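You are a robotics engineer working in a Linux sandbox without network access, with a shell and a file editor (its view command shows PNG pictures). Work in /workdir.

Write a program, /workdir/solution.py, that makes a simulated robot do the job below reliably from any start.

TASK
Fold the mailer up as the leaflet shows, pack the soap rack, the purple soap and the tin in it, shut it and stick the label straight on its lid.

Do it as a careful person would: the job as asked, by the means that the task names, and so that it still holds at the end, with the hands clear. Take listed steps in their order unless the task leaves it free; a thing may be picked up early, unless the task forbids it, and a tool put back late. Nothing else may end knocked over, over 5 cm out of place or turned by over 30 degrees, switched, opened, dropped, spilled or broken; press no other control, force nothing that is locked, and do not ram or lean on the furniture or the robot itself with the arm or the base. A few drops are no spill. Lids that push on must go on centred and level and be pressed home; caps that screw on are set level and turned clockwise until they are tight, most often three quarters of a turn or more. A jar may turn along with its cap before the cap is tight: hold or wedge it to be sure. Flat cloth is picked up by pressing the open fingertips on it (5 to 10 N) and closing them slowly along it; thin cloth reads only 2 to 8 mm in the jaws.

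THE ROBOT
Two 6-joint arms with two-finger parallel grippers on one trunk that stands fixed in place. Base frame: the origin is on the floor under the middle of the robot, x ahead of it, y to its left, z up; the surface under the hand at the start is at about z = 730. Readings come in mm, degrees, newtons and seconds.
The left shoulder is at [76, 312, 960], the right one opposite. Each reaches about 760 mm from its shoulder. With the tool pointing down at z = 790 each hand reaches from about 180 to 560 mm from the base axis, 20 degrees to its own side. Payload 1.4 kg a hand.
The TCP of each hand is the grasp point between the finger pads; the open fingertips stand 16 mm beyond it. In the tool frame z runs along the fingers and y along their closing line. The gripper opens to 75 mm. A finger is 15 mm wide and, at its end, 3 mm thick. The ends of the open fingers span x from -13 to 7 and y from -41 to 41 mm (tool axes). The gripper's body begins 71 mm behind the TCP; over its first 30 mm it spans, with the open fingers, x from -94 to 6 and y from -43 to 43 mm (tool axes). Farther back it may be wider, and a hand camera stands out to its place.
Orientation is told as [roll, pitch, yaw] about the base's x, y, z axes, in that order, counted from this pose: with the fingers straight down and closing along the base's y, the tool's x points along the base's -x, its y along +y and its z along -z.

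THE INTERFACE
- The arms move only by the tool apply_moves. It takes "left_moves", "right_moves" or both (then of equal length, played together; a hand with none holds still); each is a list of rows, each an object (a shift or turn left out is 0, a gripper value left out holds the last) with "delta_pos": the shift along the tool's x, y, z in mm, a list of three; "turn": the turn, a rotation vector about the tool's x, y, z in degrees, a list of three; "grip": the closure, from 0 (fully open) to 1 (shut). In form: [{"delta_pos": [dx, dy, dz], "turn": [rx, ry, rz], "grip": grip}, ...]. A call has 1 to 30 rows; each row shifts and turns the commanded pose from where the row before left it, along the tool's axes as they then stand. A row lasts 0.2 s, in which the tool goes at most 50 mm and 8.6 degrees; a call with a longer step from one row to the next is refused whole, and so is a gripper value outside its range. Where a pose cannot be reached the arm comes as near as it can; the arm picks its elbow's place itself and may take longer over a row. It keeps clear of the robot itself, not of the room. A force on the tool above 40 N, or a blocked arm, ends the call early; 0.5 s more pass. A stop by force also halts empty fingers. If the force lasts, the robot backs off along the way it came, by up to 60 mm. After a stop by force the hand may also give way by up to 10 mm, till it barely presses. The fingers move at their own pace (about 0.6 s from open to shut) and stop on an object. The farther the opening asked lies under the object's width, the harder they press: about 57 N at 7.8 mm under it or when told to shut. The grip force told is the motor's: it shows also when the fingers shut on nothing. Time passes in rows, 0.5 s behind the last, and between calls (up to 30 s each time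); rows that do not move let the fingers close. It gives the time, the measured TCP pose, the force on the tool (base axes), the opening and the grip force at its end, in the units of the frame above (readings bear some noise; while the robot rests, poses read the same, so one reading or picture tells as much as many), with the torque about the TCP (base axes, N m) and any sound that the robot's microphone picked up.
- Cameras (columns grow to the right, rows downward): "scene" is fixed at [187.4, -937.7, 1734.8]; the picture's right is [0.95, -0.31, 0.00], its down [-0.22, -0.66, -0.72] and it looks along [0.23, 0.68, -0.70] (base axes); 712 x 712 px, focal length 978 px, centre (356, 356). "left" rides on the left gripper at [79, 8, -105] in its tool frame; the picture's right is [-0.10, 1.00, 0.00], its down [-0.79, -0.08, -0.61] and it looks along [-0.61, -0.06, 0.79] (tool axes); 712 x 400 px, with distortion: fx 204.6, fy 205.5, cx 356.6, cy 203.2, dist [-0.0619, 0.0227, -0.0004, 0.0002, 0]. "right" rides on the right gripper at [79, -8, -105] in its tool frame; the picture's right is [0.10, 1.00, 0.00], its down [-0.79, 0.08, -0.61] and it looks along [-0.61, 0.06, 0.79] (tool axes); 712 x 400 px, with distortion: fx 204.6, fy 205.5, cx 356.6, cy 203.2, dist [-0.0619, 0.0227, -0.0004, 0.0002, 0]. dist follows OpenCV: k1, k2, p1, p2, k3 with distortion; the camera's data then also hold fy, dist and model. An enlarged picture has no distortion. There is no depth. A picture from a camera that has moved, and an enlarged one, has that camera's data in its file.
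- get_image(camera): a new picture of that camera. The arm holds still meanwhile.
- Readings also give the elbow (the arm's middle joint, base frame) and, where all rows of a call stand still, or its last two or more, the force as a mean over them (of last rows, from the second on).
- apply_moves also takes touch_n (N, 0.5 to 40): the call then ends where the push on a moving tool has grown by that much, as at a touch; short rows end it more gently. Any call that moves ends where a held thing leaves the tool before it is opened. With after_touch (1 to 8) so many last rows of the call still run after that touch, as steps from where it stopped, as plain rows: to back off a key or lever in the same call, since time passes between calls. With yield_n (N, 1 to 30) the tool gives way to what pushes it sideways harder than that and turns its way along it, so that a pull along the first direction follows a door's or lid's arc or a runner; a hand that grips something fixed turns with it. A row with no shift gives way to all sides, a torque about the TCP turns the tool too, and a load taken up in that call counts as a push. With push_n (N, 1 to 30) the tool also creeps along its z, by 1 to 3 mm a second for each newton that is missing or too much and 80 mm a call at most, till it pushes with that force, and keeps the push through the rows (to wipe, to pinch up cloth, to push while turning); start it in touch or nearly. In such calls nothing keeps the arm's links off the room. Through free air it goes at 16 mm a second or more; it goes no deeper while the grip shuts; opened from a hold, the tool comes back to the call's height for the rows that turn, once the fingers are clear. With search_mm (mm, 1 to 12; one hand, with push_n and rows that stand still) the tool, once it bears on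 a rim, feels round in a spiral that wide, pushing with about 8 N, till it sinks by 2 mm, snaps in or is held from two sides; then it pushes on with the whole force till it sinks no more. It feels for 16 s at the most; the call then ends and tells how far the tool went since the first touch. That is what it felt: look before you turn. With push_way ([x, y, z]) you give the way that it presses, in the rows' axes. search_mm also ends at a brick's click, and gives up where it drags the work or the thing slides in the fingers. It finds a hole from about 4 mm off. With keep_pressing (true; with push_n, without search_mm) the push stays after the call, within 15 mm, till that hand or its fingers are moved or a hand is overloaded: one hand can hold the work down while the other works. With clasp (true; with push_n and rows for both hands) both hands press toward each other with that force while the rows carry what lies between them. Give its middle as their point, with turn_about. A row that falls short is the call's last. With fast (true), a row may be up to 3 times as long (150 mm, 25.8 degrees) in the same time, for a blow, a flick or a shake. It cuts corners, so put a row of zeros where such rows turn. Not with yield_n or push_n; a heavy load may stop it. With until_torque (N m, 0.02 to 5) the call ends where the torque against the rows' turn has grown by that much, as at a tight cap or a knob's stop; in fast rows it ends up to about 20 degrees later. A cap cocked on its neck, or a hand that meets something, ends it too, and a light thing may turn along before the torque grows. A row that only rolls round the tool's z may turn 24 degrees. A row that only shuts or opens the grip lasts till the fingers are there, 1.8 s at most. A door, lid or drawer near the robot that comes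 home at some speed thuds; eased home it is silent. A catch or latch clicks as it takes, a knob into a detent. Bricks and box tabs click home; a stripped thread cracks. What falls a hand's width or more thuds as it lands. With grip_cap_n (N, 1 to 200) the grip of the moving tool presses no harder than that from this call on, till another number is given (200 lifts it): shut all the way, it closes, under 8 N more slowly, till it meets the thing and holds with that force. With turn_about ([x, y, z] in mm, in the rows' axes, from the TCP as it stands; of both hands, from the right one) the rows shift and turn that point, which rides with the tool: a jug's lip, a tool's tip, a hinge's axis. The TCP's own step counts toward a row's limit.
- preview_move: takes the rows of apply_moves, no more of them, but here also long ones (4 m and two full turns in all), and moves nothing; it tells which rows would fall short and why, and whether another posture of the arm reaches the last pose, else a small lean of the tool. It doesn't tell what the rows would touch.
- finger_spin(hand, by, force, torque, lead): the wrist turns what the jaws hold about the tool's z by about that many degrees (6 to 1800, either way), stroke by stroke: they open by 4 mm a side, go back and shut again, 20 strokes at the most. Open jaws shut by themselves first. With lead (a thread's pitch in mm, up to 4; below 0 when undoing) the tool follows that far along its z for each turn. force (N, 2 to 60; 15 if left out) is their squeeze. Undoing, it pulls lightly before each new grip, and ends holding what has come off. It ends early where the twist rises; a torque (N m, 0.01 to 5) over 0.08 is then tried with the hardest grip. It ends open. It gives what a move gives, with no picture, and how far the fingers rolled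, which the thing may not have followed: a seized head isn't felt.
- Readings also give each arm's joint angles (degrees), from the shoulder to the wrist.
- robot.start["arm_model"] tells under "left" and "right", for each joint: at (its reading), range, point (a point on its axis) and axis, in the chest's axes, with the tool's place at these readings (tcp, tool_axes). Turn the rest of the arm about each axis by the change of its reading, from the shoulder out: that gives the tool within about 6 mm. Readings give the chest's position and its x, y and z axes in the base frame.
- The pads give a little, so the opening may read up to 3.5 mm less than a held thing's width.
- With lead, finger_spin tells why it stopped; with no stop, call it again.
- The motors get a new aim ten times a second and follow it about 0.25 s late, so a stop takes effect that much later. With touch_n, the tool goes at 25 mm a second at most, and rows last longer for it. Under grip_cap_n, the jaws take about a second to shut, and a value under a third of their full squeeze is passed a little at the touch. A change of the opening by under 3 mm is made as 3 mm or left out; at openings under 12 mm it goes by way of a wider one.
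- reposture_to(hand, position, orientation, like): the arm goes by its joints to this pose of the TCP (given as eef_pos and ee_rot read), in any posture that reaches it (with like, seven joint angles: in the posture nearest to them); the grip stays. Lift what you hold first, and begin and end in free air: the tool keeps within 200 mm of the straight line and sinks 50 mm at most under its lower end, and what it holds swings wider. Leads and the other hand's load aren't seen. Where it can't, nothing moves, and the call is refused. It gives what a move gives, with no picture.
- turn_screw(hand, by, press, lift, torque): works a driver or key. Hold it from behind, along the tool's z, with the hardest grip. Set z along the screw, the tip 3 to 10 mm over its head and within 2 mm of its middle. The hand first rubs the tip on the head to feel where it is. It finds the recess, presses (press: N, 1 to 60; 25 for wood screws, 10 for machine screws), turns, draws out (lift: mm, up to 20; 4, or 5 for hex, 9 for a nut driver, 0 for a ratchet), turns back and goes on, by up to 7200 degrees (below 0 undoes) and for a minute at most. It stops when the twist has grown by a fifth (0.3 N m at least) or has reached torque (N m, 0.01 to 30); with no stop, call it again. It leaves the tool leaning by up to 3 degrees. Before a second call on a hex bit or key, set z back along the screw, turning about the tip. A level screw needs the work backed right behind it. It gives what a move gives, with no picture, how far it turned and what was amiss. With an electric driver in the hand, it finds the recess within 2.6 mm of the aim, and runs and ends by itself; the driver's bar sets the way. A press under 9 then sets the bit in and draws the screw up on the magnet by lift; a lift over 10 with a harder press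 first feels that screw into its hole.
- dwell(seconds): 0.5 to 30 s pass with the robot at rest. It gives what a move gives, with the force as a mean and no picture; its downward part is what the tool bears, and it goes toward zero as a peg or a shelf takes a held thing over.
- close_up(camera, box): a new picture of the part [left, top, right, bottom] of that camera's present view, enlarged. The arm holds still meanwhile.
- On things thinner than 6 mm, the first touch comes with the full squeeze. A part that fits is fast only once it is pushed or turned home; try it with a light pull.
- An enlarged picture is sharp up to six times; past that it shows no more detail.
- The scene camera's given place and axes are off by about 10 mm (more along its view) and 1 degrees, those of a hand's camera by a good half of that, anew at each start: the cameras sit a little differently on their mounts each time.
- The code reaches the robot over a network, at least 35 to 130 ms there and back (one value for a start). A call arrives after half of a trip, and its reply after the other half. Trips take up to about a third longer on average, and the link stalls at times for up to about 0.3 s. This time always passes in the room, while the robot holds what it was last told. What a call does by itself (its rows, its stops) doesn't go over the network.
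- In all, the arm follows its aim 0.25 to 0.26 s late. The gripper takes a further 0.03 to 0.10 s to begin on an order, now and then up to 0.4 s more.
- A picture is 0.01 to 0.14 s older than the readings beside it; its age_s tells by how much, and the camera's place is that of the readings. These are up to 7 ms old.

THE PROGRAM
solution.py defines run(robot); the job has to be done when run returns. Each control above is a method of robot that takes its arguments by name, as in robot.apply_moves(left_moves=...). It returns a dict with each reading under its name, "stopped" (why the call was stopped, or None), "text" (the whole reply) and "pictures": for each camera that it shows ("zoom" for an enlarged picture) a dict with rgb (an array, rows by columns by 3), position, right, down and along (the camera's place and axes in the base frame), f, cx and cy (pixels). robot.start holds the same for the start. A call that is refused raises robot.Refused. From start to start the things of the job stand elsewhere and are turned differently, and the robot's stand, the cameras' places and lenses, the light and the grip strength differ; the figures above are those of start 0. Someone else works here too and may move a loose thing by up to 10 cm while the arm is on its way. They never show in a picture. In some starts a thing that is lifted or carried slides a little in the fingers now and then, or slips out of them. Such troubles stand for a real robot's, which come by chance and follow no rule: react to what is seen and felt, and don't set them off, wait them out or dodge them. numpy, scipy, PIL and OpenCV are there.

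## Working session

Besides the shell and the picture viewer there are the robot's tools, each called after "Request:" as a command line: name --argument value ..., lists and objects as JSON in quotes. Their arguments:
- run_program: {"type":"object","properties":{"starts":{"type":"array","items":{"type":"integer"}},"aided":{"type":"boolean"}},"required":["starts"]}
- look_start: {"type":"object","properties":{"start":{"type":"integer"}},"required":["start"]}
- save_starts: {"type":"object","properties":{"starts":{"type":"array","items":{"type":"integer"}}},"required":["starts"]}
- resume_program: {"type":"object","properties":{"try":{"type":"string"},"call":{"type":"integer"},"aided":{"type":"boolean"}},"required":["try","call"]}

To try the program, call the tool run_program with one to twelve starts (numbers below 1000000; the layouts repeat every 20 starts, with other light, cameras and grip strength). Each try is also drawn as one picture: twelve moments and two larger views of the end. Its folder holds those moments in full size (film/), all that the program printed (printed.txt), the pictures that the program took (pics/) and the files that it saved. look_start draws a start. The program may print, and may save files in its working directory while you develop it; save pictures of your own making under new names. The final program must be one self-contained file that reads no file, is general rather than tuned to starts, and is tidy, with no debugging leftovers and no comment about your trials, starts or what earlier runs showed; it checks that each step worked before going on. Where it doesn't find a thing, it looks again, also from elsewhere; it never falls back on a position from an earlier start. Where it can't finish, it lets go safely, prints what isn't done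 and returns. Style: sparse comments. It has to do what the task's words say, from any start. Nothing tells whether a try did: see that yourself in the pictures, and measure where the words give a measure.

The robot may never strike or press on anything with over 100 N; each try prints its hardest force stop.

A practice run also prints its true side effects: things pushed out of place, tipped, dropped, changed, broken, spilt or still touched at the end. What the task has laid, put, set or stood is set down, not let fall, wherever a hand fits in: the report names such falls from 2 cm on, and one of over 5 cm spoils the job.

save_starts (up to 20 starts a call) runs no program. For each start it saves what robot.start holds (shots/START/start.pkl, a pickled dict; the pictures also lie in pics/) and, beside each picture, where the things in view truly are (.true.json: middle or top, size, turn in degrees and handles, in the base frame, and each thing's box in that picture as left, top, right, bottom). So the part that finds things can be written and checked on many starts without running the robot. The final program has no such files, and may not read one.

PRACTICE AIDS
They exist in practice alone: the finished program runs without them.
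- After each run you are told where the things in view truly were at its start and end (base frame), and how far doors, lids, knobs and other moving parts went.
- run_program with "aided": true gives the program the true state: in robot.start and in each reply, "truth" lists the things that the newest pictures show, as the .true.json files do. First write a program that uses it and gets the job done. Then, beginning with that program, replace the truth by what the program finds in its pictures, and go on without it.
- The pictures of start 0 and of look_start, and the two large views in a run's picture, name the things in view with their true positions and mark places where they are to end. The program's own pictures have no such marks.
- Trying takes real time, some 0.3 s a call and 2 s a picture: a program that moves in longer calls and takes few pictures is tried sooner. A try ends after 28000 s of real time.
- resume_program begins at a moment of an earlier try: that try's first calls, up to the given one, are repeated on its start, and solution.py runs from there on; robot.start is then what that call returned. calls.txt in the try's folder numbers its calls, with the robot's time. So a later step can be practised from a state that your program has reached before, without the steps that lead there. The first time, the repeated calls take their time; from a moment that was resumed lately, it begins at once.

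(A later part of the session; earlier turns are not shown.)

Request:
run_program --starts '[7,12,3,9,10,13,15,2]' --aided true

```text
start 7: the program ran to its end; ended at 929 s after 595 calls; force stops 0; side effects: none; picture: runs/077_start7/film.png
truly, at the start (base frame, mm): mailer middle [374.0, -87.0, 731.0], turned -58.0 degrees; soap rack middle [539.0, 243.0, 750.0], turned -97.0 degrees; mailer inside top [378.0, -85.0, 733.0], turned -58.0 degrees; purple soap middle [369.0, 256.0, 750.0], turned -90.0 degrees; tin middle [454.0, 250.0, 750.0], turned -104.0 degrees; label middle [451.0, -395.0, 806.0], turned -88.0 degrees; order board middle [454.0, 250.0, 736.0], turned -94.0 degrees; mailer left inner wall middle [273.0, 77.0, 731.0], turned to -0.0 degrees (shut 90.0, open 0.0); mailer front wall middle [306.0, -128.0, 731.0], turned to -0.0 degrees (shut 90.0, open 0.0); mailer left back ear middle [389.0, 39.0, 731.0], turned to 0.0 degrees (shut 90.0, open 0.0); mailer left lid wing middle [457.0, 78.0, 731.0], turned to 0.0 degrees (shut 90.0, open 0.0); mailer left wall top middle [293.0, 46.0, 731.0], turned to -0.0 degrees (shut 90.0, open 0.0); mailer left front ear middle [255.0, -43.0, 731.0], turned to -0.0 degrees (shut 90.0, open 0.0); mailer left outer wall middle [312.0, 14.0, 731.0], turned to -0.0 degrees (shut 90.0, open 0.0); mailer right front ear middle [360.0, -213.0, 731.0], turned to -0.0 degrees (shut 90.0, open 0.0); mailer right outer wall middle [436.0, -187.0, 731.0], turned to -0.0 degrees (shut 90.0, open 0.0)
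truly, at the end (base frame, mm): mailer middle [386.0, 40.0, 731.0], turned -109.0 degrees; soap rack middle [389.0, 45.0, 741.0], turned -18.0 degrees; purple soap middle [391.0, 41.0, 757.0], turned -18.0 degrees; tin middle [389.0, 43.0, 774.0], turned -122.0 degrees; label middle [378.0, 22.0, 800.0], turned -109.0 degrees; order board middle [454.0, 250.0, 736.0], turned -94.0 degrees; label feeder middle [488.0, -394.0, 767.0], turned -88.0 degrees; mailer left wall top middle [411.0, 116.0, 800.0], turned to 92.7 degrees (shut 90.0, open 0.0); mailer left front ear middle [386.0, 125.0, 765.0], turned to 89.4 degrees (shut 90.0, open 0.0); mailer left outer wall middle [412.0, 120.0, 766.0], turned to 89.6 degrees (shut 90.0, open 0.0); mailer left lid wing middle [411.0, 108.0, 774.0], turned to 89.1 degrees (shut 90.0, open 0.0); mailer left inner wall middle [410.0, 113.0, 767.0], turned to 86.7 degrees (shut 90.0, open 0.0); mailer front wall middle [342.0, 55.0, 766.0], turned to 89.3 degrees (shut 90.0, open 0.0); mailer tuck flap middle [345.0, 54.0, 766.0], turned to 88.4 degrees (shut 90.0, open 0.0); mailer right wall top middle [360.0, -36.0, 800.0], turned to 94.4 degrees (shut 90.0, open 0.0); mailer lid middle [386.0, 40.0, 799.0], turned to 91.2 degrees (shut 90.0, open 0.0)
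truly, parts that move: mailer left inner wall turns from 90 (shut) to 0 (open) degrees: -0 at the start, -0 to 110 on the way, 86.7 at the end; mailer front wall turns from 90 (shut) to 0 (open) degrees: -0 at the start, -9 to 139.8 on the way, 89.3 at the end; mailer left back ear turns from 90 (shut) to 0 (open) degrees: 0 at the start, -4.3 to 144.2 on the way, 89.4 at the end; mailer left lid wing turns from 90 (shut) to 0 (open) degrees: 0 at the start, -11 to 149.8 on the way, 89.1 at the end; mailer left wall top turns from 90 (shut) to 0 (open) degrees: -0 at the start, -0 to 98.9 on the way, 92.7 at the end; mailer left front ear turns from 90 (shut) to 0 (open) degrees: -0 at the start, -1.2 to 148.5 on the way, 89.4 at the end; mailer left outer wall turns from 90 (shut) to 0 (open) degrees: -0 at the start, -1.8 to 90.4 on the way, 89.6 at the end; mailer right front ear turns from 90 (shut) to 0 (open) degrees: -0 at the start, -9 to 155.8 on the way, 89.4 at the end
 148 85.2
  [260] q0.78 d-1,+1,+0.7 RBE88/?
14 [260] 406s the right back ear: 397,29,1 t0 L-23
  [281] STOP stopped in row 3 (right hand): the held thing left the tool; the comma
  [294] heard: click
15 [297] 462s the right wall: 397,22,-1 t2 RT83 RI96
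  [304] q0.70 d-1,+0,+0.6 BW89/89
16 [304] 474s velling the right wall: 397,23,-1 t1 RI85 L-24
  [311] q0.80 d-0,+3,+0.0
17 [311] 483s turning the mailer: 386,42,-21 t0 RI85 L-24
  [326] q0.77 d-2,+2,-0.4 L-35/? TF84/?
18 [326] 512s the tuck flap: 391,44,-19 t0 RT94 RI85
  swept right wing 157 91.9
  [343] q0.81 d-1,+0,+0.5 L-35/? RW92/?
19 [343] 539s the right wing: 390,44,-20 t1 RT94 RI85
20 [352] 558s changing hands again: 391,44,-20 t0 LI87 RT94 RI85
  [359] q0.78 d+2,+2,-0.4
21 [359] 568s urning the mailer back: 384,8,10 t0 LI87 RT94 RI85
  swept left wing 157 87.3
  [376] q0.79 d+1,+2,-0.1 L-38/? LW89/?
22 [376] 595s the left wing: 384,8,9 t0 LI87 RT94 RI85
  [383] q0.82 d-1,+3,-0.6
23 [383] 604s tting the mailer ready: 389,39,-14 t0 LI87 RT94 RI85
24 [387] 613s letting the mailer go: 391,41,-15 t0 LI87 L-36 TF85
  found [535.7 244.2 752.   82.4] ([539.0, 243.0, 750.0], -7.0)
  [414] q0.89 d-1,+3,-0.1 TF85/82
25 [414] 649s packing the soap rack: 392,41,-15 t0 LI87 L-36 TF82
  found [368.2 257.2 742.9 -90.6] ([369.0, 256.0, 750.0], 0.0)
  [439] q0.88 d-0,+3,+0.2
26 [439] 683s acking the purple soap: 392,40,-16 t0 LI87 L-36 TF79
  found [452.7 250.2 743.   -0. ] ([454.0, 250.0, 750.0], -14.0)
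  [464] q0.87 d-1,+4,+0.2
27 [464] 712s packing the tin: 392,40,-16 t0 LI87 L-37 TF79
  [488] q0.84 d-1,+2,-0.4 L54/54 TF117/111 LW84/88
28 [488] 757s tucking the flap in: 373,46,-16 t0 LI87 L54 TF111
  [501] q0.82 d+1,+5,-0.1 L88/53 TF87/110 LW85/88
  !! Setback the lid does not stay shut
29 [501] 781s pressing the lid home: 388,40,-19 t0 LI87 L53 TF110
  [521] q0.83 d+0,+5,-0.1 LW85/89
29 [521] 816s pressing the lid home: 388,40,-19 t0 LI87
  found [ 450.  -397.7  805.3    1.8] ([451.0, -395.0, 806.0], 2.0)
30 [534] 836s taking the label: 388,40,-19 t0 LI87
  in hand [ 12. -13. 118.] y0 t41 true [ 12. -12. 119.] y0 t41
31 [540] 846s g the label to the lid: 388,40,-19 t0 RT94 RI85
  [553] anchor left
32 [562] 879s laying the label on: 385,41,-19 t0 LI87 L77 TF101
  [564] q0.88 d+0,+2,+0.4 L92/77 TF85/101 LW85/89
33 [592] 924s pressing the label on: 386,40,-19 t0 RT94 RI85
  [594] q0.81 d-0,+5,+0.8 L88/91 LW85/89
34 [594] 927s checking the lid: 386,40,-19 t0 LI87
35 [595] 929s clearing the hands: 386,40,-19 t0 LI87

start 12: the program ran to its end; ended at 734 s after 470 calls; force stops 0; side effects: none; picture: runs/077_start12/film.png
truly, at the start (base frame, mm): mailer middle [468.0, -43.0, 731.0], turned -87.0 degrees; soap rack middle [541.0, 250.0, 750.0], turned -94.0 degrees; mailer inside top [472.0, -43.0, 733.0], turned -87.0 degrees; purple soap middle [371.0, 252.0, 750.0], turned -87.0 degrees; tin middle [456.0, 251.0, 750.0], turned -101.0 degrees; label middle [453.0, -390.0, 806.0], turned -90.0 degrees; mailer right front ear middle [395.0, -147.0, 731.0], turned to -0.0 degrees (shut 90.0, open 0.0); mailer front wall middle [388.0, -47.0, 731.0], turned to -0.0 degrees (shut 90.0, open 0.0); mailer left inner wall middle [457.0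, 150.0, 731.0], turned to 0.0 degrees (shut 90.0, open 0.0); mailer left wall top middle [459.0, 113.0, 731.0], turned to 0.0 degrees (shut 90.0, open 0.0); order board middle [456.0, 251.0, 736.0], turned -91.0 degrees; mailer left front ear middle [384.0, 52.0, 731.0], turned to -0.0 degrees (shut 90.0, open 0.0); mailer left outer wall middle [461.0, 75.0, 731.0], turned to -0.0 degrees (shut 90.0, open 0.0); mailer right outer wall middle [475.0, -161.0, 731.0], turned to -0.0 degrees (shut 90.0, open 0.0); mailer right wall top middle [477.0, -198.0, 731.0], turned to -0.0 degrees (shut 90.0, open 0.0); mailer right inner wall middle [479.0, -235.0, 731.0], turned to -0.0 degrees (shut 90.0, open 0.0)
truly, at the end (base frame, mm): mailer middle [392.0, 44.0, 731.0], turned -104.0 degrees; soap rack middle [399.0, 52.0, 741.0], turned -14.0 degrees; mailer inside top [396.0, 43.0, 733.0], turned -104.0 degrees; purple soap middle [400.0, 46.0, 757.0], turned -15.0 degrees; tin middle [456.0, 251.0, 750.0], turned -101.0 degrees; label middle [453.0, -390.0, 806.0], turned -90.0 degrees; label feeder middle [490.0, -390.0, 767.0], turned -90.0 degrees; mailer left wall top middle [412.0, 121.0, 800.0], turned to 92.3 degrees (shut 90.0, open 0.0); order board middle [456.0, 251.0, 736.0], turned -91.0 degrees; mailer left lid wing middle [459.0, 100.0, 850.0], turned to 91.7 degrees (shut 90.0, open 0.0); mailer left outer wall middle [412.0, 125.0, 766.0], turned to 89.6 degrees (shut 90.0, open 0.0); mailer left inner wall middle [411.0, 118.0, 767.0], turned to 87.1 degrees (shut 90.0, open 0.0); mailer right lid wing middle [423.0, -40.0, 850.0], turned to 87.8 degrees (shut 90.0, open 0.0); mailer left back ear middle [437.0, 115.0, 764.0], turned to 89.4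 degrees (shut 90.0, open 0.0); mailer right wall top middle [372.0, -34.0, 800.0], turned to 94.7 degrees (shut 90.0, open 0.0); mailer front wall middle [347.0, 55.0, 766.0], turned to 89.6 degrees (shut 90.0, open 0.0)
truly, parts that move: mailer right front ear turns from 90 (shut) to 0 (open) degrees: -0 at the start, -9.2 to 157.6 on the way, 89.4 at the end; mailer front wall turns from 90 (shut) to 0 (open) degrees: -0 at the start, -7.2 to 140 on the way, 89.6 at the end; mailer left inner wall turns from 90 (shut) to 0 (open) degrees: 0 at the start, 0 to 109.4 on the way, 87.1 at the end; mailer left wall top turns from 90 (shut) to 0 (open) degrees: 0 at the start, 0 to 100.1 on the way, 92.3 at the end; mailer left front ear turns from 90 (shut) to 0 (open) degrees: -0 at the start, -1.2 to 145.1 on the way, 89.4 at the end; mailer left outer wall turns from 90 (shut) to 0 (open) degrees: -0 at the start, -1.7 to 90.4 on the way, 89.6 at the end; mailer right outer wall turns from 90 (shut) to 0 (open) degrees: -0 at the start, -1.7 to 90.4 on the way, 89.6 at the end; mailer right wall top turns from 90 (shut) to 0 (open) degrees: -0 at the start, -0 to 98.6 on the way, 94.7 at the end
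0] 289s the left wall: 398,-67,1 t0 LI101 LT78 BW60
  [186] q0.58 d+6,-1,-1.2 BW63/60 L-23/?
  [207] heard: click
7 [209] 335s the left wall: 398,-66,1 t0 LI99 LT80
  [216] q0.75 d+5,-3,-1.3 BW62/60
8 [216] 348s evelling the left wall: 398,-66,1 t0 LI86 LT94 BW60
  [223] q0.76 d+5,-2,-0.9
9 [223] 356s e lid to the left hand: 377,-79,15 t0 LI86 LT94 BW60
  [234] q0.79 d+5,-4,-0.8 BW90/91 L-21/-24
10 [234] 379s locking the back wall: 377,-79,15 t0 L-24
11 [242] 396s changing hands: 378,-80,15 t0 L-24
  [248] q0.78 d+5,-4,-0.7 LW3/-1
12 [248] 406s moving the mailer left: 386,31,0 t0 L-24
  swept right front ear 159 89.8
  [267] q0.76 d+5,-4,-0.6 RFE97/90
13 [267] 432s the right front ear: 388,32,1 t0 L-24
  swept right back ear 147 84.6
  [287] q0.75 d+4,-5,-0.9 LW3/-1 RBE87/?
14 [287] 459s the right back ear: 388,32,1 t0 L-24
  [308] STOP stopped in row 3 (right hand): the held thing left the tool; the comma
  [311] heard: click
15 [314] 499s the right wall: 390,30,1 t0 RT81 RI98
  [322] q0.73 d+6,-4,-0.9 BW89/89
16 [322] 512s velling the right wall: 390,30,1 t0 RI84 L-23
  [328] q0.80 d+6,-3,-1.1
17 [328] 521s turning the mailer: 380,45,-20 t1 RI84 L-23
  [345] q0.76 d+5,-3,-0.9 L-36/? TF86/?
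18 [345] 550s the tuck flap: 382,46,-20 t0 RT95 RI85
  swept right wing 154 87.9
  [363] q0.77 d+5,-4,-0.8 L-35/? RW88/?
19 [363] 578s the right wing: 382,46,-20 t0 RT95 RI85
20 [372] 597s changing hands again: 383,46,-20 t1 RT95 RI85
  [377] q0.77 d+8,-0,-0.6
21 [377] 605s urning the mailer back: 375,15,11 t0 RT95 RI85
  swept left wing 157 91.8
  [394] q0.80 d+5,-2,-1.2 L-38/? LW93/?
22 [394] 633s the left wing: 376,15,11 t0 RT95 RI85
  [401] q0.82 d+6,-1,-1.5
23 [401] 642s tting the mailer ready: 386,40,-13 t1 RT95 RI85
24 [405] 651s letting the mailer go: 389,45,-14 t0 L-36 TF85
  found [544.8 246.7 751.9  84.8] ([541.0, 250.0, 750.0], -4.0)
  [431] q0.85 d+5,-1,-1.2 RW92/88
25 [431] 686s packing the soap rack: 392,44,-14 t0 L-36 TF84
  found [378.6 251.9 742.8 -87.6] ([371.0, 252.0, 750.0], 3.0)
  [456] q0.89 d+5,-1,-1.3 RW92/88
26 [456] 719s acking the purple soap: 392,44,-14 t0 L-36 TF85
  found None ([456.0, 251.0, 750.0], -11.0)
  !! Unfinished the tin cannot be found
27 [462] 723s packing the tin: 392,44,-14 t0 L-36 TF85
Stopped because the tin cannot be found. Not done: packing the tin, tucking the flap in, pressing the lid home, taking the label, bringing the label to the lid, laying the label on, pressing the label on, checking the lid, clearing the hands

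start 3: the program ran to its end; ended at 860 s after 555 calls; force stops 0; side effects: none; picture: runs/077_start3/film.png
truly, at the start (base frame, mm): mailer middle [409.0, -107.0, 731.0], turned -120.0 degrees; soap rack middle [528.0, 260.0, 750.0], turned -92.0 degrees; mailer inside top [412.0, -109.0, 733.0], turned -120.0 degrees; purple soap middle [358.0, 258.0, 750.0], turned -85.0 degrees; tin middle [443.0, 259.0, 750.0], turned -99.0 degrees; label middle [436.0, -388.0, 806.0], turned -94.0 degrees; mailer right front ear middle [291.0, -155.0, 731.0], turned to -0.0 degrees (shut 90.0, open 0.0); mailer front wall middle [339.0, -68.0, 731.0], turned to -0.0 degrees (shut 90.0, open 0.0); mailer right outer wall middle [350.0, -210.0, 731.0], turned to -0.0 degrees (shut 90.0, open 0.0); mailer right wall top middle [331.0, -243.0, 731.0], turned to -0.0 degrees (shut 90.0, open 0.0); mailer right inner wall middle [313.0, -275.0, 731.0], turned to -0.0 degrees (shut 90.0, open 0.0); mailer right back ear middle [427.0, -233.0, 731.0], turned to 0.0 degrees (shut 90.0, open 0.0); mailer back wall middle [478.0, -147.0, 731.0], turned to -0.0 degrees (shut 90.0, open 0.0); mailer left front ear middle [390.0, 18.0, 731.0], turned to -0.0 degrees (shut 90.0, open 0.0); mailer left outer wall middle [467.0, -5.0, 731.0], turned to -0.0 degrees (shut 90.0, open 0.0); mailer left back ear middle [526.0, -60.0, 731.0], turned to 0.0 degrees (shut 90.0, open 0.0)
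truly, at the end (base frame, mm): mailer middle [389.0, 44.0, 731.0], turned -103.0 degrees; soap rack middle [396.0, 49.0, 741.0], turned -13.0 degrees; purple soap middle [397.0, 45.0, 757.0], turned -13.0 degrees; tin middle [392.0, 43.0, 774.0], turned -113.0 degrees; label middle [383.0, 22.0, 800.0], turned -102.0 degrees; label feeder middle [473.0, -391.0, 767.0], turned -94.0 degrees; order board middle [443.0, 259.0, 736.0], turned -89.0 degrees; mailer left wall top middle [407.0, 122.0, 800.0], turned to 92.1 degrees (shut 90.0, open 0.0); mailer left front ear middle [382.0, 128.0, 765.0], turned to 89.4 degrees (shut 90.0, open 0.0); mailer left outer wall middle [408.0, 125.0, 766.0], turned to 89.6 degrees (shut 90.0, open 0.0); mailer left lid wing middle [408.0, 114.0, 774.0], turned to 89.2 degrees (shut 90.0, open 0.0); mailer left inner wall middle [406.0, 118.0, 767.0], turned to 87.3 degrees (shut 90.0, open 0.0); mailer right wall top middle [372.0, -34.0, 800.0], turned to 94.0 degrees (shut 90.0, open 0.0); mailer right outer wall middle [371.0, -38.0, 766.0], turned to 89.6 degrees (shut 90.0, open 0.0); mailer lid middle [390.0, 44.0, 799.0], turned to 91.2 degrees (shut 90.0, open 0.0); mailer front wall middle [345.0, 54.0, 766.0], turned to 89.3 degrees (shut 90.0, open 0.0)
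truly, parts that move: mailer right front ear turns from 90 (shut) to 0 (open) degrees: -0 at the start, -8.9 to 158.3 on the way, 89.4 at the end; mailer front wall turns from 90 (shut) to 0 (open) degrees: -0 at the start, -5 to 140 on the way, 89.3 at the end; mailer right outer wall turns from 90 (shut) to 0 (open) degrees: -0 at the start, -1.9 to 90.4 on the way, 89.6 at the end; mailer right wall top turns from 90 (shut) to 0 (open) degrees: -0 at the start, -0 to 98.2 on the way, 94 at the end; mailer right inner wall turns from 90 (shut) to 0 (open) degrees: -0 at the start, -0 to 109.1 on the way, 85.4 at the end; mailer right back ear turns from 90 (shut) to 0 (open) degrees: 0 at the start, -1.3 to 147.4 on the way, 89.4 at the end; mailer back wall turns from 90 (shut) to 0 (open) degrees: -0 at the start, -1.9 to 137.1 on the way, 91.1 at the end; mailer left front ear turns from 90 (shut) to 0 (open) degrees: -0 at the start, -1.1 to 143 on the way, 89.4 at the end
398,38,2 t0 L-24
  swept right front ear 162 90.3
  [232] q0.76 d-7,-10,-0.7 RFE95/90
13 [232] 367s the right front ear: 400,41,3 t0 L-24
  swept right back ear 148 85.1
  [254] q0.77 d-7,-9,-0.6 LW4/-2 RBE88/?
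14 [254] 394s the right back ear: 400,41,3 t0 L-24
  [275] STOP stopped in row 3 (right hand): the held thing left the tool; the comma
  [278] heard: click
15 [281] 434s the right wall: 400,36,2 t0 RT80 RI99
  [289] q0.70 d-7,-9,-1.3 BW89/89
16 [289] 447s velling the right wall: 400,36,2 t0 RI85 L-24
  [296] q0.70 d-6,-8,-0.8
17 [296] 456s turning the mailer: 391,51,-20 t0 RI85 L-24
  [313] q0.74 d-7,-8,-1.4 L-35/? TF85/?
18 [313] 485s the tuck flap: 396,53,-18 t0 RT95 RI85
  swept right wing 158 93.3
  [332] q0.80 d-7,-8,-1.3 L-36/? RW94/?
19 [332] 514s the right wing: 395,53,-18 t0 RT95 RI85
20 [339] 531s changing hands again: 400,54,-17 t2 RT94 RI85 RW93
  [344] q0.75 d-7,-8,-1.3
21 [344] 540s urning the mailer back: 391,19,11 t1 RT94 RI85 RW93
  swept left wing 157 89.4
  [361] q0.76 d-7,-8,-1.9 L-38/? LW91/?
22 [361] 566s the left wing: 391,18,11 t0 RT94 RI85 RW93
  [368] q0.80 d-7,-7,-1.5 RW97/93
23 [368] 576s tting the mailer ready: 397,46,-13 t1 RT94 RI85 RW93
24 [372] 584s letting the mailer go: 397,46,-13 t0 RW93 L-36 TF85
  found [520.6 250.1 751.9  86. ] ([528.0, 260.0, 750.0], -2.0)
  [399] q0.88 d-7,-7,-1.5 TF85/81 RW97/93
25 [399] 620s packing the soap rack: 406,41,-13 t0 RW93 L-36 TF81
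  found [353.9 252.1 742.9 -86.7] ([358.0, 258.0, 750.0], 5.0)
  [423] q0.87 d-7,-8,-1.6 L-39/-36 TF83/78 RW96/93
26 [423] 653s acking the purple soap: 406,41,-13 t0 RW93 L-36 TF78
  found [437.7 250.9 743.    0. ] ([443.0, 259.0, 750.0], -9.0)
  [445] q0.87 d-6,-7,-1.5 TF85/82 RW97/93
27 [445] 679s packing the tin: 406,41,-13 t0 RW93 L-37 TF82
  [468] q0.77 d-7,-6,-1.4 L73/91 TF115/88
28 [468] 724s tucking the flap in: 393,44,-12 t0
  [479] q0.80 d-6,-3,-1.1 L87/91
29 [479] 745s pressing the lid home: 393,43,-12 t0
  found [ 414.9 -401.5  805.2   -5.9] ([436.0, -388.0, 806.0], -4.0)
  [485] anchor right
30 [493] 766s taking the label: 393,43,-12 t0
  in hand [ 14. -18. 111.] y0 t42 true [ 13. -20. 109.] y1 t43
31 [499] 776s g the label to the lid: 393,43,-12 t0 RT94 RI85 RW93
32 [521] 809s laying the label on: 390,44,-13 t0
  [523] q0.81 d-8,-5,-1.2 L92/91
33 [552] 854s pressing the label on: 389,44,-13 t0 RT94 RI85 RW93
  [554] q0.81 d-5,-4,-0.9 L86/91
34 [554] 858s checking the lid: 389,44,-13 t0
35 [555] 860s clearing the hands: 389,44,-13 t0 RT94

start 9: the program ran to its end; ended at 747 s after 490 calls; force stops 0; side effects: none; picture: runs/077_start9/film.png
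truly, at the start (base frame, mm): mailer middle [428.0, -51.0, 731.0], turned -129.0 degrees; soap rack middle [531.0, 275.0, 750.0], turned -82.0 degrees; mailer inside top [431.0, -53.0, 733.0], turned -129.0 degrees; purple soap middle [364.0, 243.0, 750.0], turned -75.0 degrees; tin middle [448.0, 259.0, 750.0], turned -89.0 degrees; label middle [453.0, -390.0, 806.0], turned -90.0 degrees; order board middle [448.0, 259.0, 736.0], turned -79.0 degrees; mailer left front ear middle [430.0, 76.0, 731.0], turned to -0.0 degrees (shut 90.0, open 0.0); mailer front wall middle [366.0, -1.0, 731.0], turned to -0.0 degrees (shut 90.0, open 0.0); mailer left wall top middle [526.0, 71.0, 731.0], turned to -0.0 degrees (shut 90.0, open 0.0); mailer left outer wall middle [502.0, 41.0, 731.0], turned to -0.0 degrees (shut 90.0, open 0.0); mailer left inner wall middle [549.0, 99.0, 731.0], turned to -0.0 degrees (shut 90.0, open 0.0); label feeder middle [490.0, -390.0, 767.0], turned -90.0 degrees; mailer right inner wall middle [308.0, -201.0, 731.0], turned to -0.0 degrees (shut 90.0, open 0.0); mailer right front ear middle [305.0, -80.0, 731.0], turned to -0.0 degrees (shut 90.0, open 0.0); mailer left back ear middle [552.0, -22.0, 731.0], turned to 0.0 degrees (shut 90.0, open 0.0)
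truly, at the end (base frame, mm): mailer middle [492.0, 120.0, 731.0], turned -173.0 degrees; soap rack middle [494.0, 119.0, 741.0], turned -87.0 degrees; mailer inside top [493.0, 116.0, 733.0], turned -173.0 degrees; purple soap middle [492.0, 127.0, 757.0], turned -87.0 degrees; tin middle [444.0, 122.0, 741.0], turned -149.0 degrees; label middle [453.0, -390.0, 806.0], turned -90.0 degrees; label feeder middle [490.0, -390.0, 767.0], turned -90.0 degrees; order board middle [448.0, 259.0, 736.0], turned -79.0 degrees; mailer right lid wing middle [423.0, 99.0, 838.0], turned to 91.8 degrees (shut 90.0, open 0.0); mailer right wall top middle [413.0, 110.0, 801.0], turned to 88.9 degrees (shut 90.0, open 0.0); mailer right front ear middle [410.0, 136.0, 764.0], turned to 89.4 degrees (shut 90.0, open 0.0); mailer tuck flap middle [494.0, 105.0, 914.0], turned to 16.6 degrees (shut 90.0, open 0.0); mailer right outer wall middle [410.0, 110.0, 766.0], turned to 89.6 degrees (shut 90.0, open 0.0); mailer right inner wall middle [417.0, 111.0, 767.0], turned to 90.5 degrees (shut 90.0, open 0.0); mailer front wall middle [487.0, 165.0, 766.0], turned to 90.3 degrees (shut 90.0, open 0.0); mailer lid middle [497.0, 83.0, 844.0], turned to 10.6 degrees (shut 90.0, open 0.0)
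truly, parts that move: mailer left front ear turns from 90 (shut) to 0 (open) degrees: -0 at the start, -1.3 to 143.5 on the way, 89.4 at the end; mailer front wall turns from 90 (shut) to 0 (open) degrees: -0 at the start, -5.3 to 140.4 on the way, 90.3 at the end; mailer left wall top turns from 90 (shut) to 0 (open) degrees: -0 at the start, -0 to 100.1 on the way, 87.9 at the end; mailer left outer wall turns from 90 (shut) to 0 (open) degrees: -0 at the start, -1.7 to 90.4 on the way, 89.6 at the end; mailer left inner wall turns from 90 (shut) to 0 (open) degrees: -0 at the start, -0 to 106.5 on the way, 91.5 at the end; mailer right inner wall turns from 90 (shut) to 0 (open) degrees: -0 at the start, -0 to 107.1 on the way, 90.5 at the end; mailer right front ear turns from 90 (shut) to 0 (open) degrees: -0 at the start, -10.3 to 152.6 on the way, 89.4 at the end; mailer left back ear turns from 90 (shut) to 0 (open) degrees: 0 at the start, -0.6 to 141.8 on the way, 89.4 at the end
0s changing hands: 375,-81,14 t1 L-18
  [213] q0.80 d+5,-2,-0.9
12 [213] 341s moving the mailer left: 392,30,1 t1 L-18
  swept right front ear 160 87.5
  [235] q0.75 d+5,-3,-0.6 RFE90/88
13 [235] 368s the right front ear: 392,30,1 t1 L-18
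  swept right back ear 151 85.1
  [256] q0.78 d+5,-3,-0.5 RBE120/?
14 [256] 396s the right back ear: 393,30,1 t0 L-18
  [278] STOP stopped in row 3 (right hand): the held thing left the tool; the comma
  [286] heard: click
15 [289] 444s the right wall: 391,29,0 t0 RI95 RT84
  [296] q0.74 d+5,-2,-0.7 BW88/89
16 [296] 456s velling the right wall: 392,28,0 t0 L-19
  [303] q0.80 d+6,-1,-1.6
17 [303] 465s turning the mailer: 379,45,-19 t0 L-19
  [318] q0.67 d+6,-0,-1.1 L-35/? TF95/?
18 [318] 492s the tuck flap: 380,45,-19 t0
  swept right wing 161 92.8
  [336] q0.74 d+6,-1,-1.1 L-34/? RW93/?
19 [336] 519s the right wing: 380,45,-19 t0
20 [343] 536s changing hands again: 383,45,-19 t1
  [348] q0.71 d+4,-1,-1.3 BW84/90
21 [348] 544s urning the mailer back: 376,11,11 t0
  swept left wing 154 90.1
  [367] q0.75 d+4,-1,-2.0 L-29/? LW91/? RW97/93
22 [367] 573s the left wing: 376,11,11 t0
  [374] q0.77 d+5,+1,-1.2 BW86/89 RW99/93
23 [374] 582s tting the mailer ready: 385,41,-13 t0
24 [378] 591s letting the mailer go: 385,42,-13 t0 L-30 TF83
  found [537.4 273.  751.9  96.1] ([531.0, 275.0, 750.0], 8.0)
  [403] q0.76 d+5,+2,-1.5 TF87/76
25 [403] 623s packing the soap rack: 390,40,-13 t0 L-30 TF76
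  found [372.4 244.8 742.8 -76.4] ([364.0, 243.0, 750.0], 15.0)
  [427] q0.75 d+5,+2,-1.4 TF87/75
26 [427] 655s acking the purple soap: 390,40,-13 t0 L-30 TF75
  found [455.1 258.8 743.    0. ] ([448.0, 259.0, 750.0], 1.0)
  [451] q0.76 d+6,+1,-1.6 TF88/71
27 [451] 682s packing the tin: 390,40,-13 t0 L-30 TF71
  [472] STOP stopped in row 7 (left hand): the held thing left the tool; the comman
  [475] q0.24 d-78,-90,-91.0 L27/4 TF82/-7 LW91/88
  [476] q0.41 d-8,+41,-102.5 L45/4 TF92/-8 LW91/88 RW96/92
  [478] q0.02 d-90,-191,-95.6 L63/5 TF76/-2 LW91/88
  [479] q0.38 d-157,-304,-77.5 L66/5 TF105/-2 LW91/88
  [481] q0.16 d-112,-66,-103.4 L28/5 TF85/-5 LW92/88
  [482] q0.43 d-62,+53,-94.7 L24/5 TF73/-5 LW91/88 RW86/92
  !! Unfinished the mailer cannot be made out
28 [482] 734s tucking the flap in: 486,99,77 t52 L5 TF-5
Stopped because the mailer cannot be made out. Not done: tucking the flap in, pressing the lid home, taking the label, bringing the label to the lid, laying the label on, pressing the label on, checking the lid, clearing the hands

start 10: the program ran to its end; ended at 986 s after 614 calls; force stops 0; side effects: none; picture: runs/077_start10/film.png
truly, at the start (base frame, mm): mailer middle [411.0, -102.0, 731.0], turned -58.0 degrees; soap rack middle [549.0, 253.0, 750.0], turned -96.0 degrees; mailer inside top [415.0, -100.0, 733.0], turned -58.0 degrees; purple soap middle [379.0, 263.0, 750.0], turned -89.0 degrees; tin middle [464.0, 258.0, 750.0], turned -103.0 degrees; label middle [453.0, -390.0, 806.0], turned -90.0 degrees; mailer front wall middle [343.0, -144.0, 731.0], turned to -0.0 degrees (shut 90.0, open 0.0); mailer left front ear middle [292.0, -59.0, 731.0], turned to -0.0 degrees (shut 90.0, open 0.0); mailer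 right front ear middle [397.0, -229.0, 731.0], turned to -0.0 degrees (shut 90.0, open 0.0); mailer left outer wall middle [349.0, -2.0, 731.0], turned to -0.0 degrees (shut 90.0, open 0.0); mailer right outer wall middle [473.0, -203.0, 731.0], turned to -0.0 degrees (shut 90.0, open 0.0); mailer left wall top middle [329.0, 30.0, 731.0], turned to -0.0 degrees (shut 90.0, open 0.0); mailer back wall middle [480.0, -60.0, 731.0], turned to -0.0 degrees (shut 90.0, open 0.0); mailer right wall top middle [493.0, -235.0, 731.0], turned to -0.0 degrees (shut 90.0, open 0.0); mailer left inner wall middle [310.0, 62.0, 731.0], turned to -0.0 degrees (shut 90.0, open 0.0); mailer left back ear middle [426.0, 24.0, 731.0], turned to 0.0 degrees (shut 90.0, open 0.0)
truly, at the end (base frame, mm): mailer middle [399.0, 43.0, 731.0], turned -104.0 degrees; soap rack middle [406.0, 48.0, 741.0], turned -14.0 degrees; mailer inside top [403.0, 42.0, 733.0], turned -104.0 degrees; purple soap middle [407.0, 43.0, 757.0], turned -14.0 degrees; tin middle [405.0, 45.0, 774.0], turned -118.0 degrees; label middle [393.0, 23.0, 800.0], turned -105.0 degrees; label feeder middle [490.0, -390.0, 767.0], turned -90.0 degrees; order board middle [464.0, 258.0, 736.0], turned -93.0 degrees; mailer left wall top middle [419.0, 121.0, 800.0], turned to 93.4 degrees (shut 90.0, open 0.0); mailer left front ear middle [393.0, 127.0, 765.0], turned to 89.4 degrees (shut 90.0, open 0.0); mailer left outer wall middle [419.0, 124.0, 766.0], turned to 89.6 degrees (shut 90.0, open 0.0); mailer left lid wing middle [419.0, 113.0, 774.0], turned to 89.9 degrees (shut 90.0, open 0.0); mailer left inner wall middle [418.0, 117.0, 766.0], turned to 86.0 degrees (shut 90.0, open 0.0); mailer right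 wall top middle [380.0, -34.0, 800.0], turned to 94.5 degrees (shut 90.0, open 0.0); mailer front wall middle [355.0, 54.0, 766.0], turned to 89.3 degrees (shut 90.0, open 0.0); mailer tuck flap middle [358.0, 54.0, 766.0], turned to 88.5 degrees (shut 90.0, open 0.0)
truly, parts that move: mailer front wall turns from 90 (shut) to 0 (open) degrees: -0 at the start, -7.1 to 139.1 on the way, 89.3 at the end; mailer left front ear turns from 90 (shut) to 0 (open) degrees: -0 at the start, -1.2 to 139.1 on the way, 89.4 at the end; mailer right front ear turns from 90 (shut) to 0 (open) degrees: -0 at the start, -6.8 to 154.9 on the way, 89.4 at the end; mailer left outer wall turns from 90 (shut) to 0 (open) degrees: -0 at the start, -1.6 to 90.4 on the way, 89.6 at the end; mailer right outer wall turns from 90 (shut) to 0 (open) degrees: -0 at the start, -1.7 to 90.4 on the way, 89.6 at the end; mailer left wall top turns from 90 (shut) to 0 (open) degrees: -0 at the start, -0 to 98.5 on the way, 93.4 at the end; mailer back wall turns from 90 (shut) to 0 (open) degrees: -0 at the start, -2.2 to 138.9 on the way, 91.1 at the end; mailer right wall top turns from 90 (shut) to 0 (open) degrees: -0 at the start, -0 to 99.8 on the way, 94.5 at the end
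ng the mailer: 391,46,-19 t0 RI84 L-30
  [315] q0.79 d-2,-4,-1.6 L-35/? TF86/?
18 [315] 503s the tuck flap: 394,48,-18 t0 RT95 RI85
  swept right wing 158 94.9
  [334] q0.80 d-3,-5,-0.5 L-37/? RW95/?
19 [334] 532s the right wing: 394,48,-19 t0 RT95 RI85
20 [342] 550s changing hands again: 394,48,-18 t0 RT95 LI86 RI85 RW95
  [348] q0.83 d-1,-3,-1.0
21 [348] 560s urning the mailer back: 384,13,12 t0 RT95 LI86 RI85 RW95
  swept left wing 157 90.0
  [364] q0.82 d-2,-3,-1.9 L-37/? LW91/?
22 [364] 586s the left wing: 384,13,12 t0 RT95 LI86 RI85 RW95
  [371] q0.77 d-3,-1,-1.3
23 [371] 596s tting the mailer ready: 393,44,-14 t0 RT95 LI86 RI85 RW95
24 [375] 605s letting the mailer go: 396,46,-14 t0 LT94 LI86 L-36 TF85 RW95
  found [545.7 247.  751.9  82. ] ([549.0, 253.0, 750.0], -6.0)
  [399] q0.90 d-3,-1,-1.4
25 [399] 640s packing the soap rack: 399,45,-14 t0 LT94 LI86 L-36 TF84 RW95
  found [379.7 261.2 742.9 -90.7] ([379.0, 263.0, 750.0], 1.0)
  [420] q0.89 d-3,-1,-1.3
26 [420] 672s acking the purple soap: 399,45,-14 t0 LT94 LI86 L-36 TF84 RW95
  found [463.  253.3 743.   -0. ] ([464.0, 258.0, 750.0], -13.0)
  [446] q0.89 d-3,-1,-1.4 L-40/-36 TF84/81
27 [446] 702s packing the tin: 399,45,-14 t0 LT94 LI86 L-36 TF81 RW95
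  [468] q0.79 d-3,-1,-1.9 L49/53 TF113/111 LW86/90
28 [468] 746s tucking the flap in: 382,48,-12 t0 LT94 LI86 L53 TF111
  [481] q0.86 d-2,-0,-1.3 L87/77 TF87/101
  !! Setback the lid does not stay shut
29 [481] 770s pressing the lid home: 402,42,-13 t0 LT94 LI86 L77 TF101
  [500] q0.87 d-2,+0,-1.3 L88/77 TF88/101
  !! Setback the lid does not stay shut
29 [500] 803s pressing the lid home: 402,42,-13 t0 LT94 LI86 L77 TF101
  [521] q0.87 d-1,+1,-1.3 L88/77 TF88/101
  !! Setback the lid does not stay shut
29 [521] 838s pressing the lid home: 401,42,-13 t0 LT94 LI86 L77 TF101
  [541] q0.86 d-2,-0,-1.5 L88/91
29 [541] 871s pressing the lid home: 401,43,-13 t0 LT94 LI86
  found [ 441.7 -397.6  805.3   -1.1] ([453.0, -390.0, 806.0], 0.0)
30 [554] 891s taking the label: 401,43,-13 t0 LT94 LI86
  in hand [  7. -17. 113.] y1 t41 true [  8. -17. 114.] y0 t43
31 [560] 902s g the label to the lid: 401,43,-13 t0 LT94 RT95 RI85 RW95
32 [580] 934s laying the label on: 399,43,-14 t0 LT93 LI86 L77 TF101
  [582] q0.87 d-3,-2,-1.2 L87/77 TF88/101
33 [611] 980s pressing the label on: 399,43,-14 t0 LT93 RT94 RI85 RW95
  [613] q0.85 d-2,+1,-0.8 L88/91
34 [613] 984s checking the lid: 399,43,-14 t0 LT93 LI86
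35 [614] 986s clearing the hands: 399,43,-14 t0 LT93 RT94 LI86

start 13: the program ran to its end; ended at 877 s after 554 calls; force stops 0; side effects: none; picture: runs/077_start13/film.png
truly, at the start (base frame, mm): mailer middle [464.0, -105.0, 731.0], turned -81.0 degrees; soap rack middle [554.0, 249.0, 750.0], turned -98.0 degrees; mailer inside top [468.0, -105.0, 733.0], turned -81.0 degrees; purple soap middle [385.0, 265.0, 750.0], turned -91.0 degrees; tin middle [470.0, 257.0, 750.0], turned -105.0 degrees; label middle [433.0, -399.0, 806.0], turned -82.0 degrees; mailer front wall middle [385.0, -118.0, 731.0], turned to -0.0 degrees (shut 90.0, open 0.0); mailer right front ear middle [402.0, -216.0, 731.0], turned to -0.0 degrees (shut 90.0, open 0.0); mailer left front ear middle [370.0, -19.0, 731.0], turned to -0.0 degrees (shut 90.0, open 0.0); mailer right outer wall middle [483.0, -222.0, 731.0], turned to -0.0 degrees (shut 90.0, open 0.0); mailer right wall top middle [489.0, -259.0, 731.0], turned to -0.0 degrees (shut 90.0, open 0.0); mailer left outer wall middle [445.0, 11.0, 731.0], turned to -0.0 degrees (shut 90.0, open 0.0); mailer back wall middle [543.0, -92.0, 731.0], turned to -0.0 degrees (shut 90.0, open 0.0); mailer right inner wall middle [495.0, -295.0, 731.0], turned to -0.0 degrees (shut 90.0, open 0.0); mailer right back ear middle [557.0, -191.0, 731.0], turned to 0.0 degrees (shut 90.0, open 0.0); mailer left wall top middle [439.0, 49.0, 731.0], turned to -0.0 degrees (shut 90.0, open 0.0)
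truly, at the end (base frame, mm): mailer middle [361.0, 49.0, 731.0], turned -103.0 degrees; soap rack middle [366.0, 49.0, 741.0], turned -13.0 degrees; purple soap middle [363.0, 49.0, 757.0], turned -13.0 degrees; tin middle [363.0, 50.0, 774.0], turned -121.0 degrees; label middle [356.0, 27.0, 800.0], turned -103.0 degrees; label feeder middle [470.0, -394.0, 767.0], turned -82.0 degrees; mailer left wall top middle [379.0, 128.0, 800.0], turned to 92.3 degrees (shut 90.0, open 0.0); mailer left front ear middle [354.0, 133.0, 765.0], turned to 89.4 degrees (shut 90.0, open 0.0); mailer left outer wall middle [380.0, 131.0, 766.0], turned to 89.6 degrees (shut 90.0, open 0.0); mailer left lid wing middle [380.0, 118.0, 774.0], turned to 91.4 degrees (shut 90.0, open 0.0); mailer left inner wall middle [378.0, 124.0, 767.0], turned to 87.1 degrees (shut 90.0, open 0.0); order board middle [470.0, 257.0, 736.0], turned -95.0 degrees; mailer lid middle [361.0, 49.0, 799.0], turned to 91.2 degrees (shut 90.0, open 0.0); mailer front wall middle [316.0, 60.0, 766.0], turned to 89.3 degrees (shut 90.0, open 0.0); mailer tuck flap middle [319.0, 59.0, 766.0], turned to 88.4 degrees (shut 90.0, open 0.0); mailer right wall top middle [343.0, -29.0, 800.0], turned to 91.9 degrees (shut 90.0, open 0.0)
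truly, parts that move: mailer front wall turns from 90 (shut) to 0 (open) degrees: -0 at the start, -4.8 to 140.5 on the way, 89.3 at the end; mailer right front ear turns from 90 (shut) to 0 (open) degrees: -0 at the start, -10.4 to 157.9 on the way, 89.4 at the end; mailer left front ear turns from 90 (shut) to 0 (open) degrees: -0 at the start, -1.2 to 147.8 on the way, 89.4 at the end; mailer right outer wall turns from 90 (shut) to 0 (open) degrees: -0 at the start, -1.7 to 90.4 on the way, 89.6 at the end; mailer right wall top turns from 90 (shut) to 0 (open) degrees: -0 at the start, -0 to 98.2 on the way, 91.9 at the end; mailer left outer wall turns from 90 (shut) to 0 (open) degrees: -0 at the start, -1.7 to 90.4 on the way, 89.6 at the end; mailer back wall turns from 90 (shut) to 0 (open) degrees: -0 at the start, -1.7 to 135.2 on the way, 91.1 at the end; mailer right inner wall turns from 90 (shut) to 0 (open) degrees: -0 at the start, -0 to 108.9 on the way, 87.5 at the end
85
  [201] q0.75 d+16,-5,-1.1 BW90/90 L-21/-24
10 [201] 323s locking the back wall: 365,-77,15 t0 L-24
11 [210] 341s changing hands: 368,-79,15 t1 L-24
  [215] q0.75 d+15,-6,-1.2
12 [215] 350s moving the mailer left: 378,34,1 t0 L-24
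  swept right front ear 161 90.6
  [235] q0.73 d+15,-6,-0.4 RFE93/91
13 [235] 377s the right front ear: 379,35,1 t0 L-24
  swept right back ear 149 84.4
  [256] q0.73 d+15,-7,-0.4 RBE87/?
14 [256] 405s the right back ear: 380,35,1 t0 L-24
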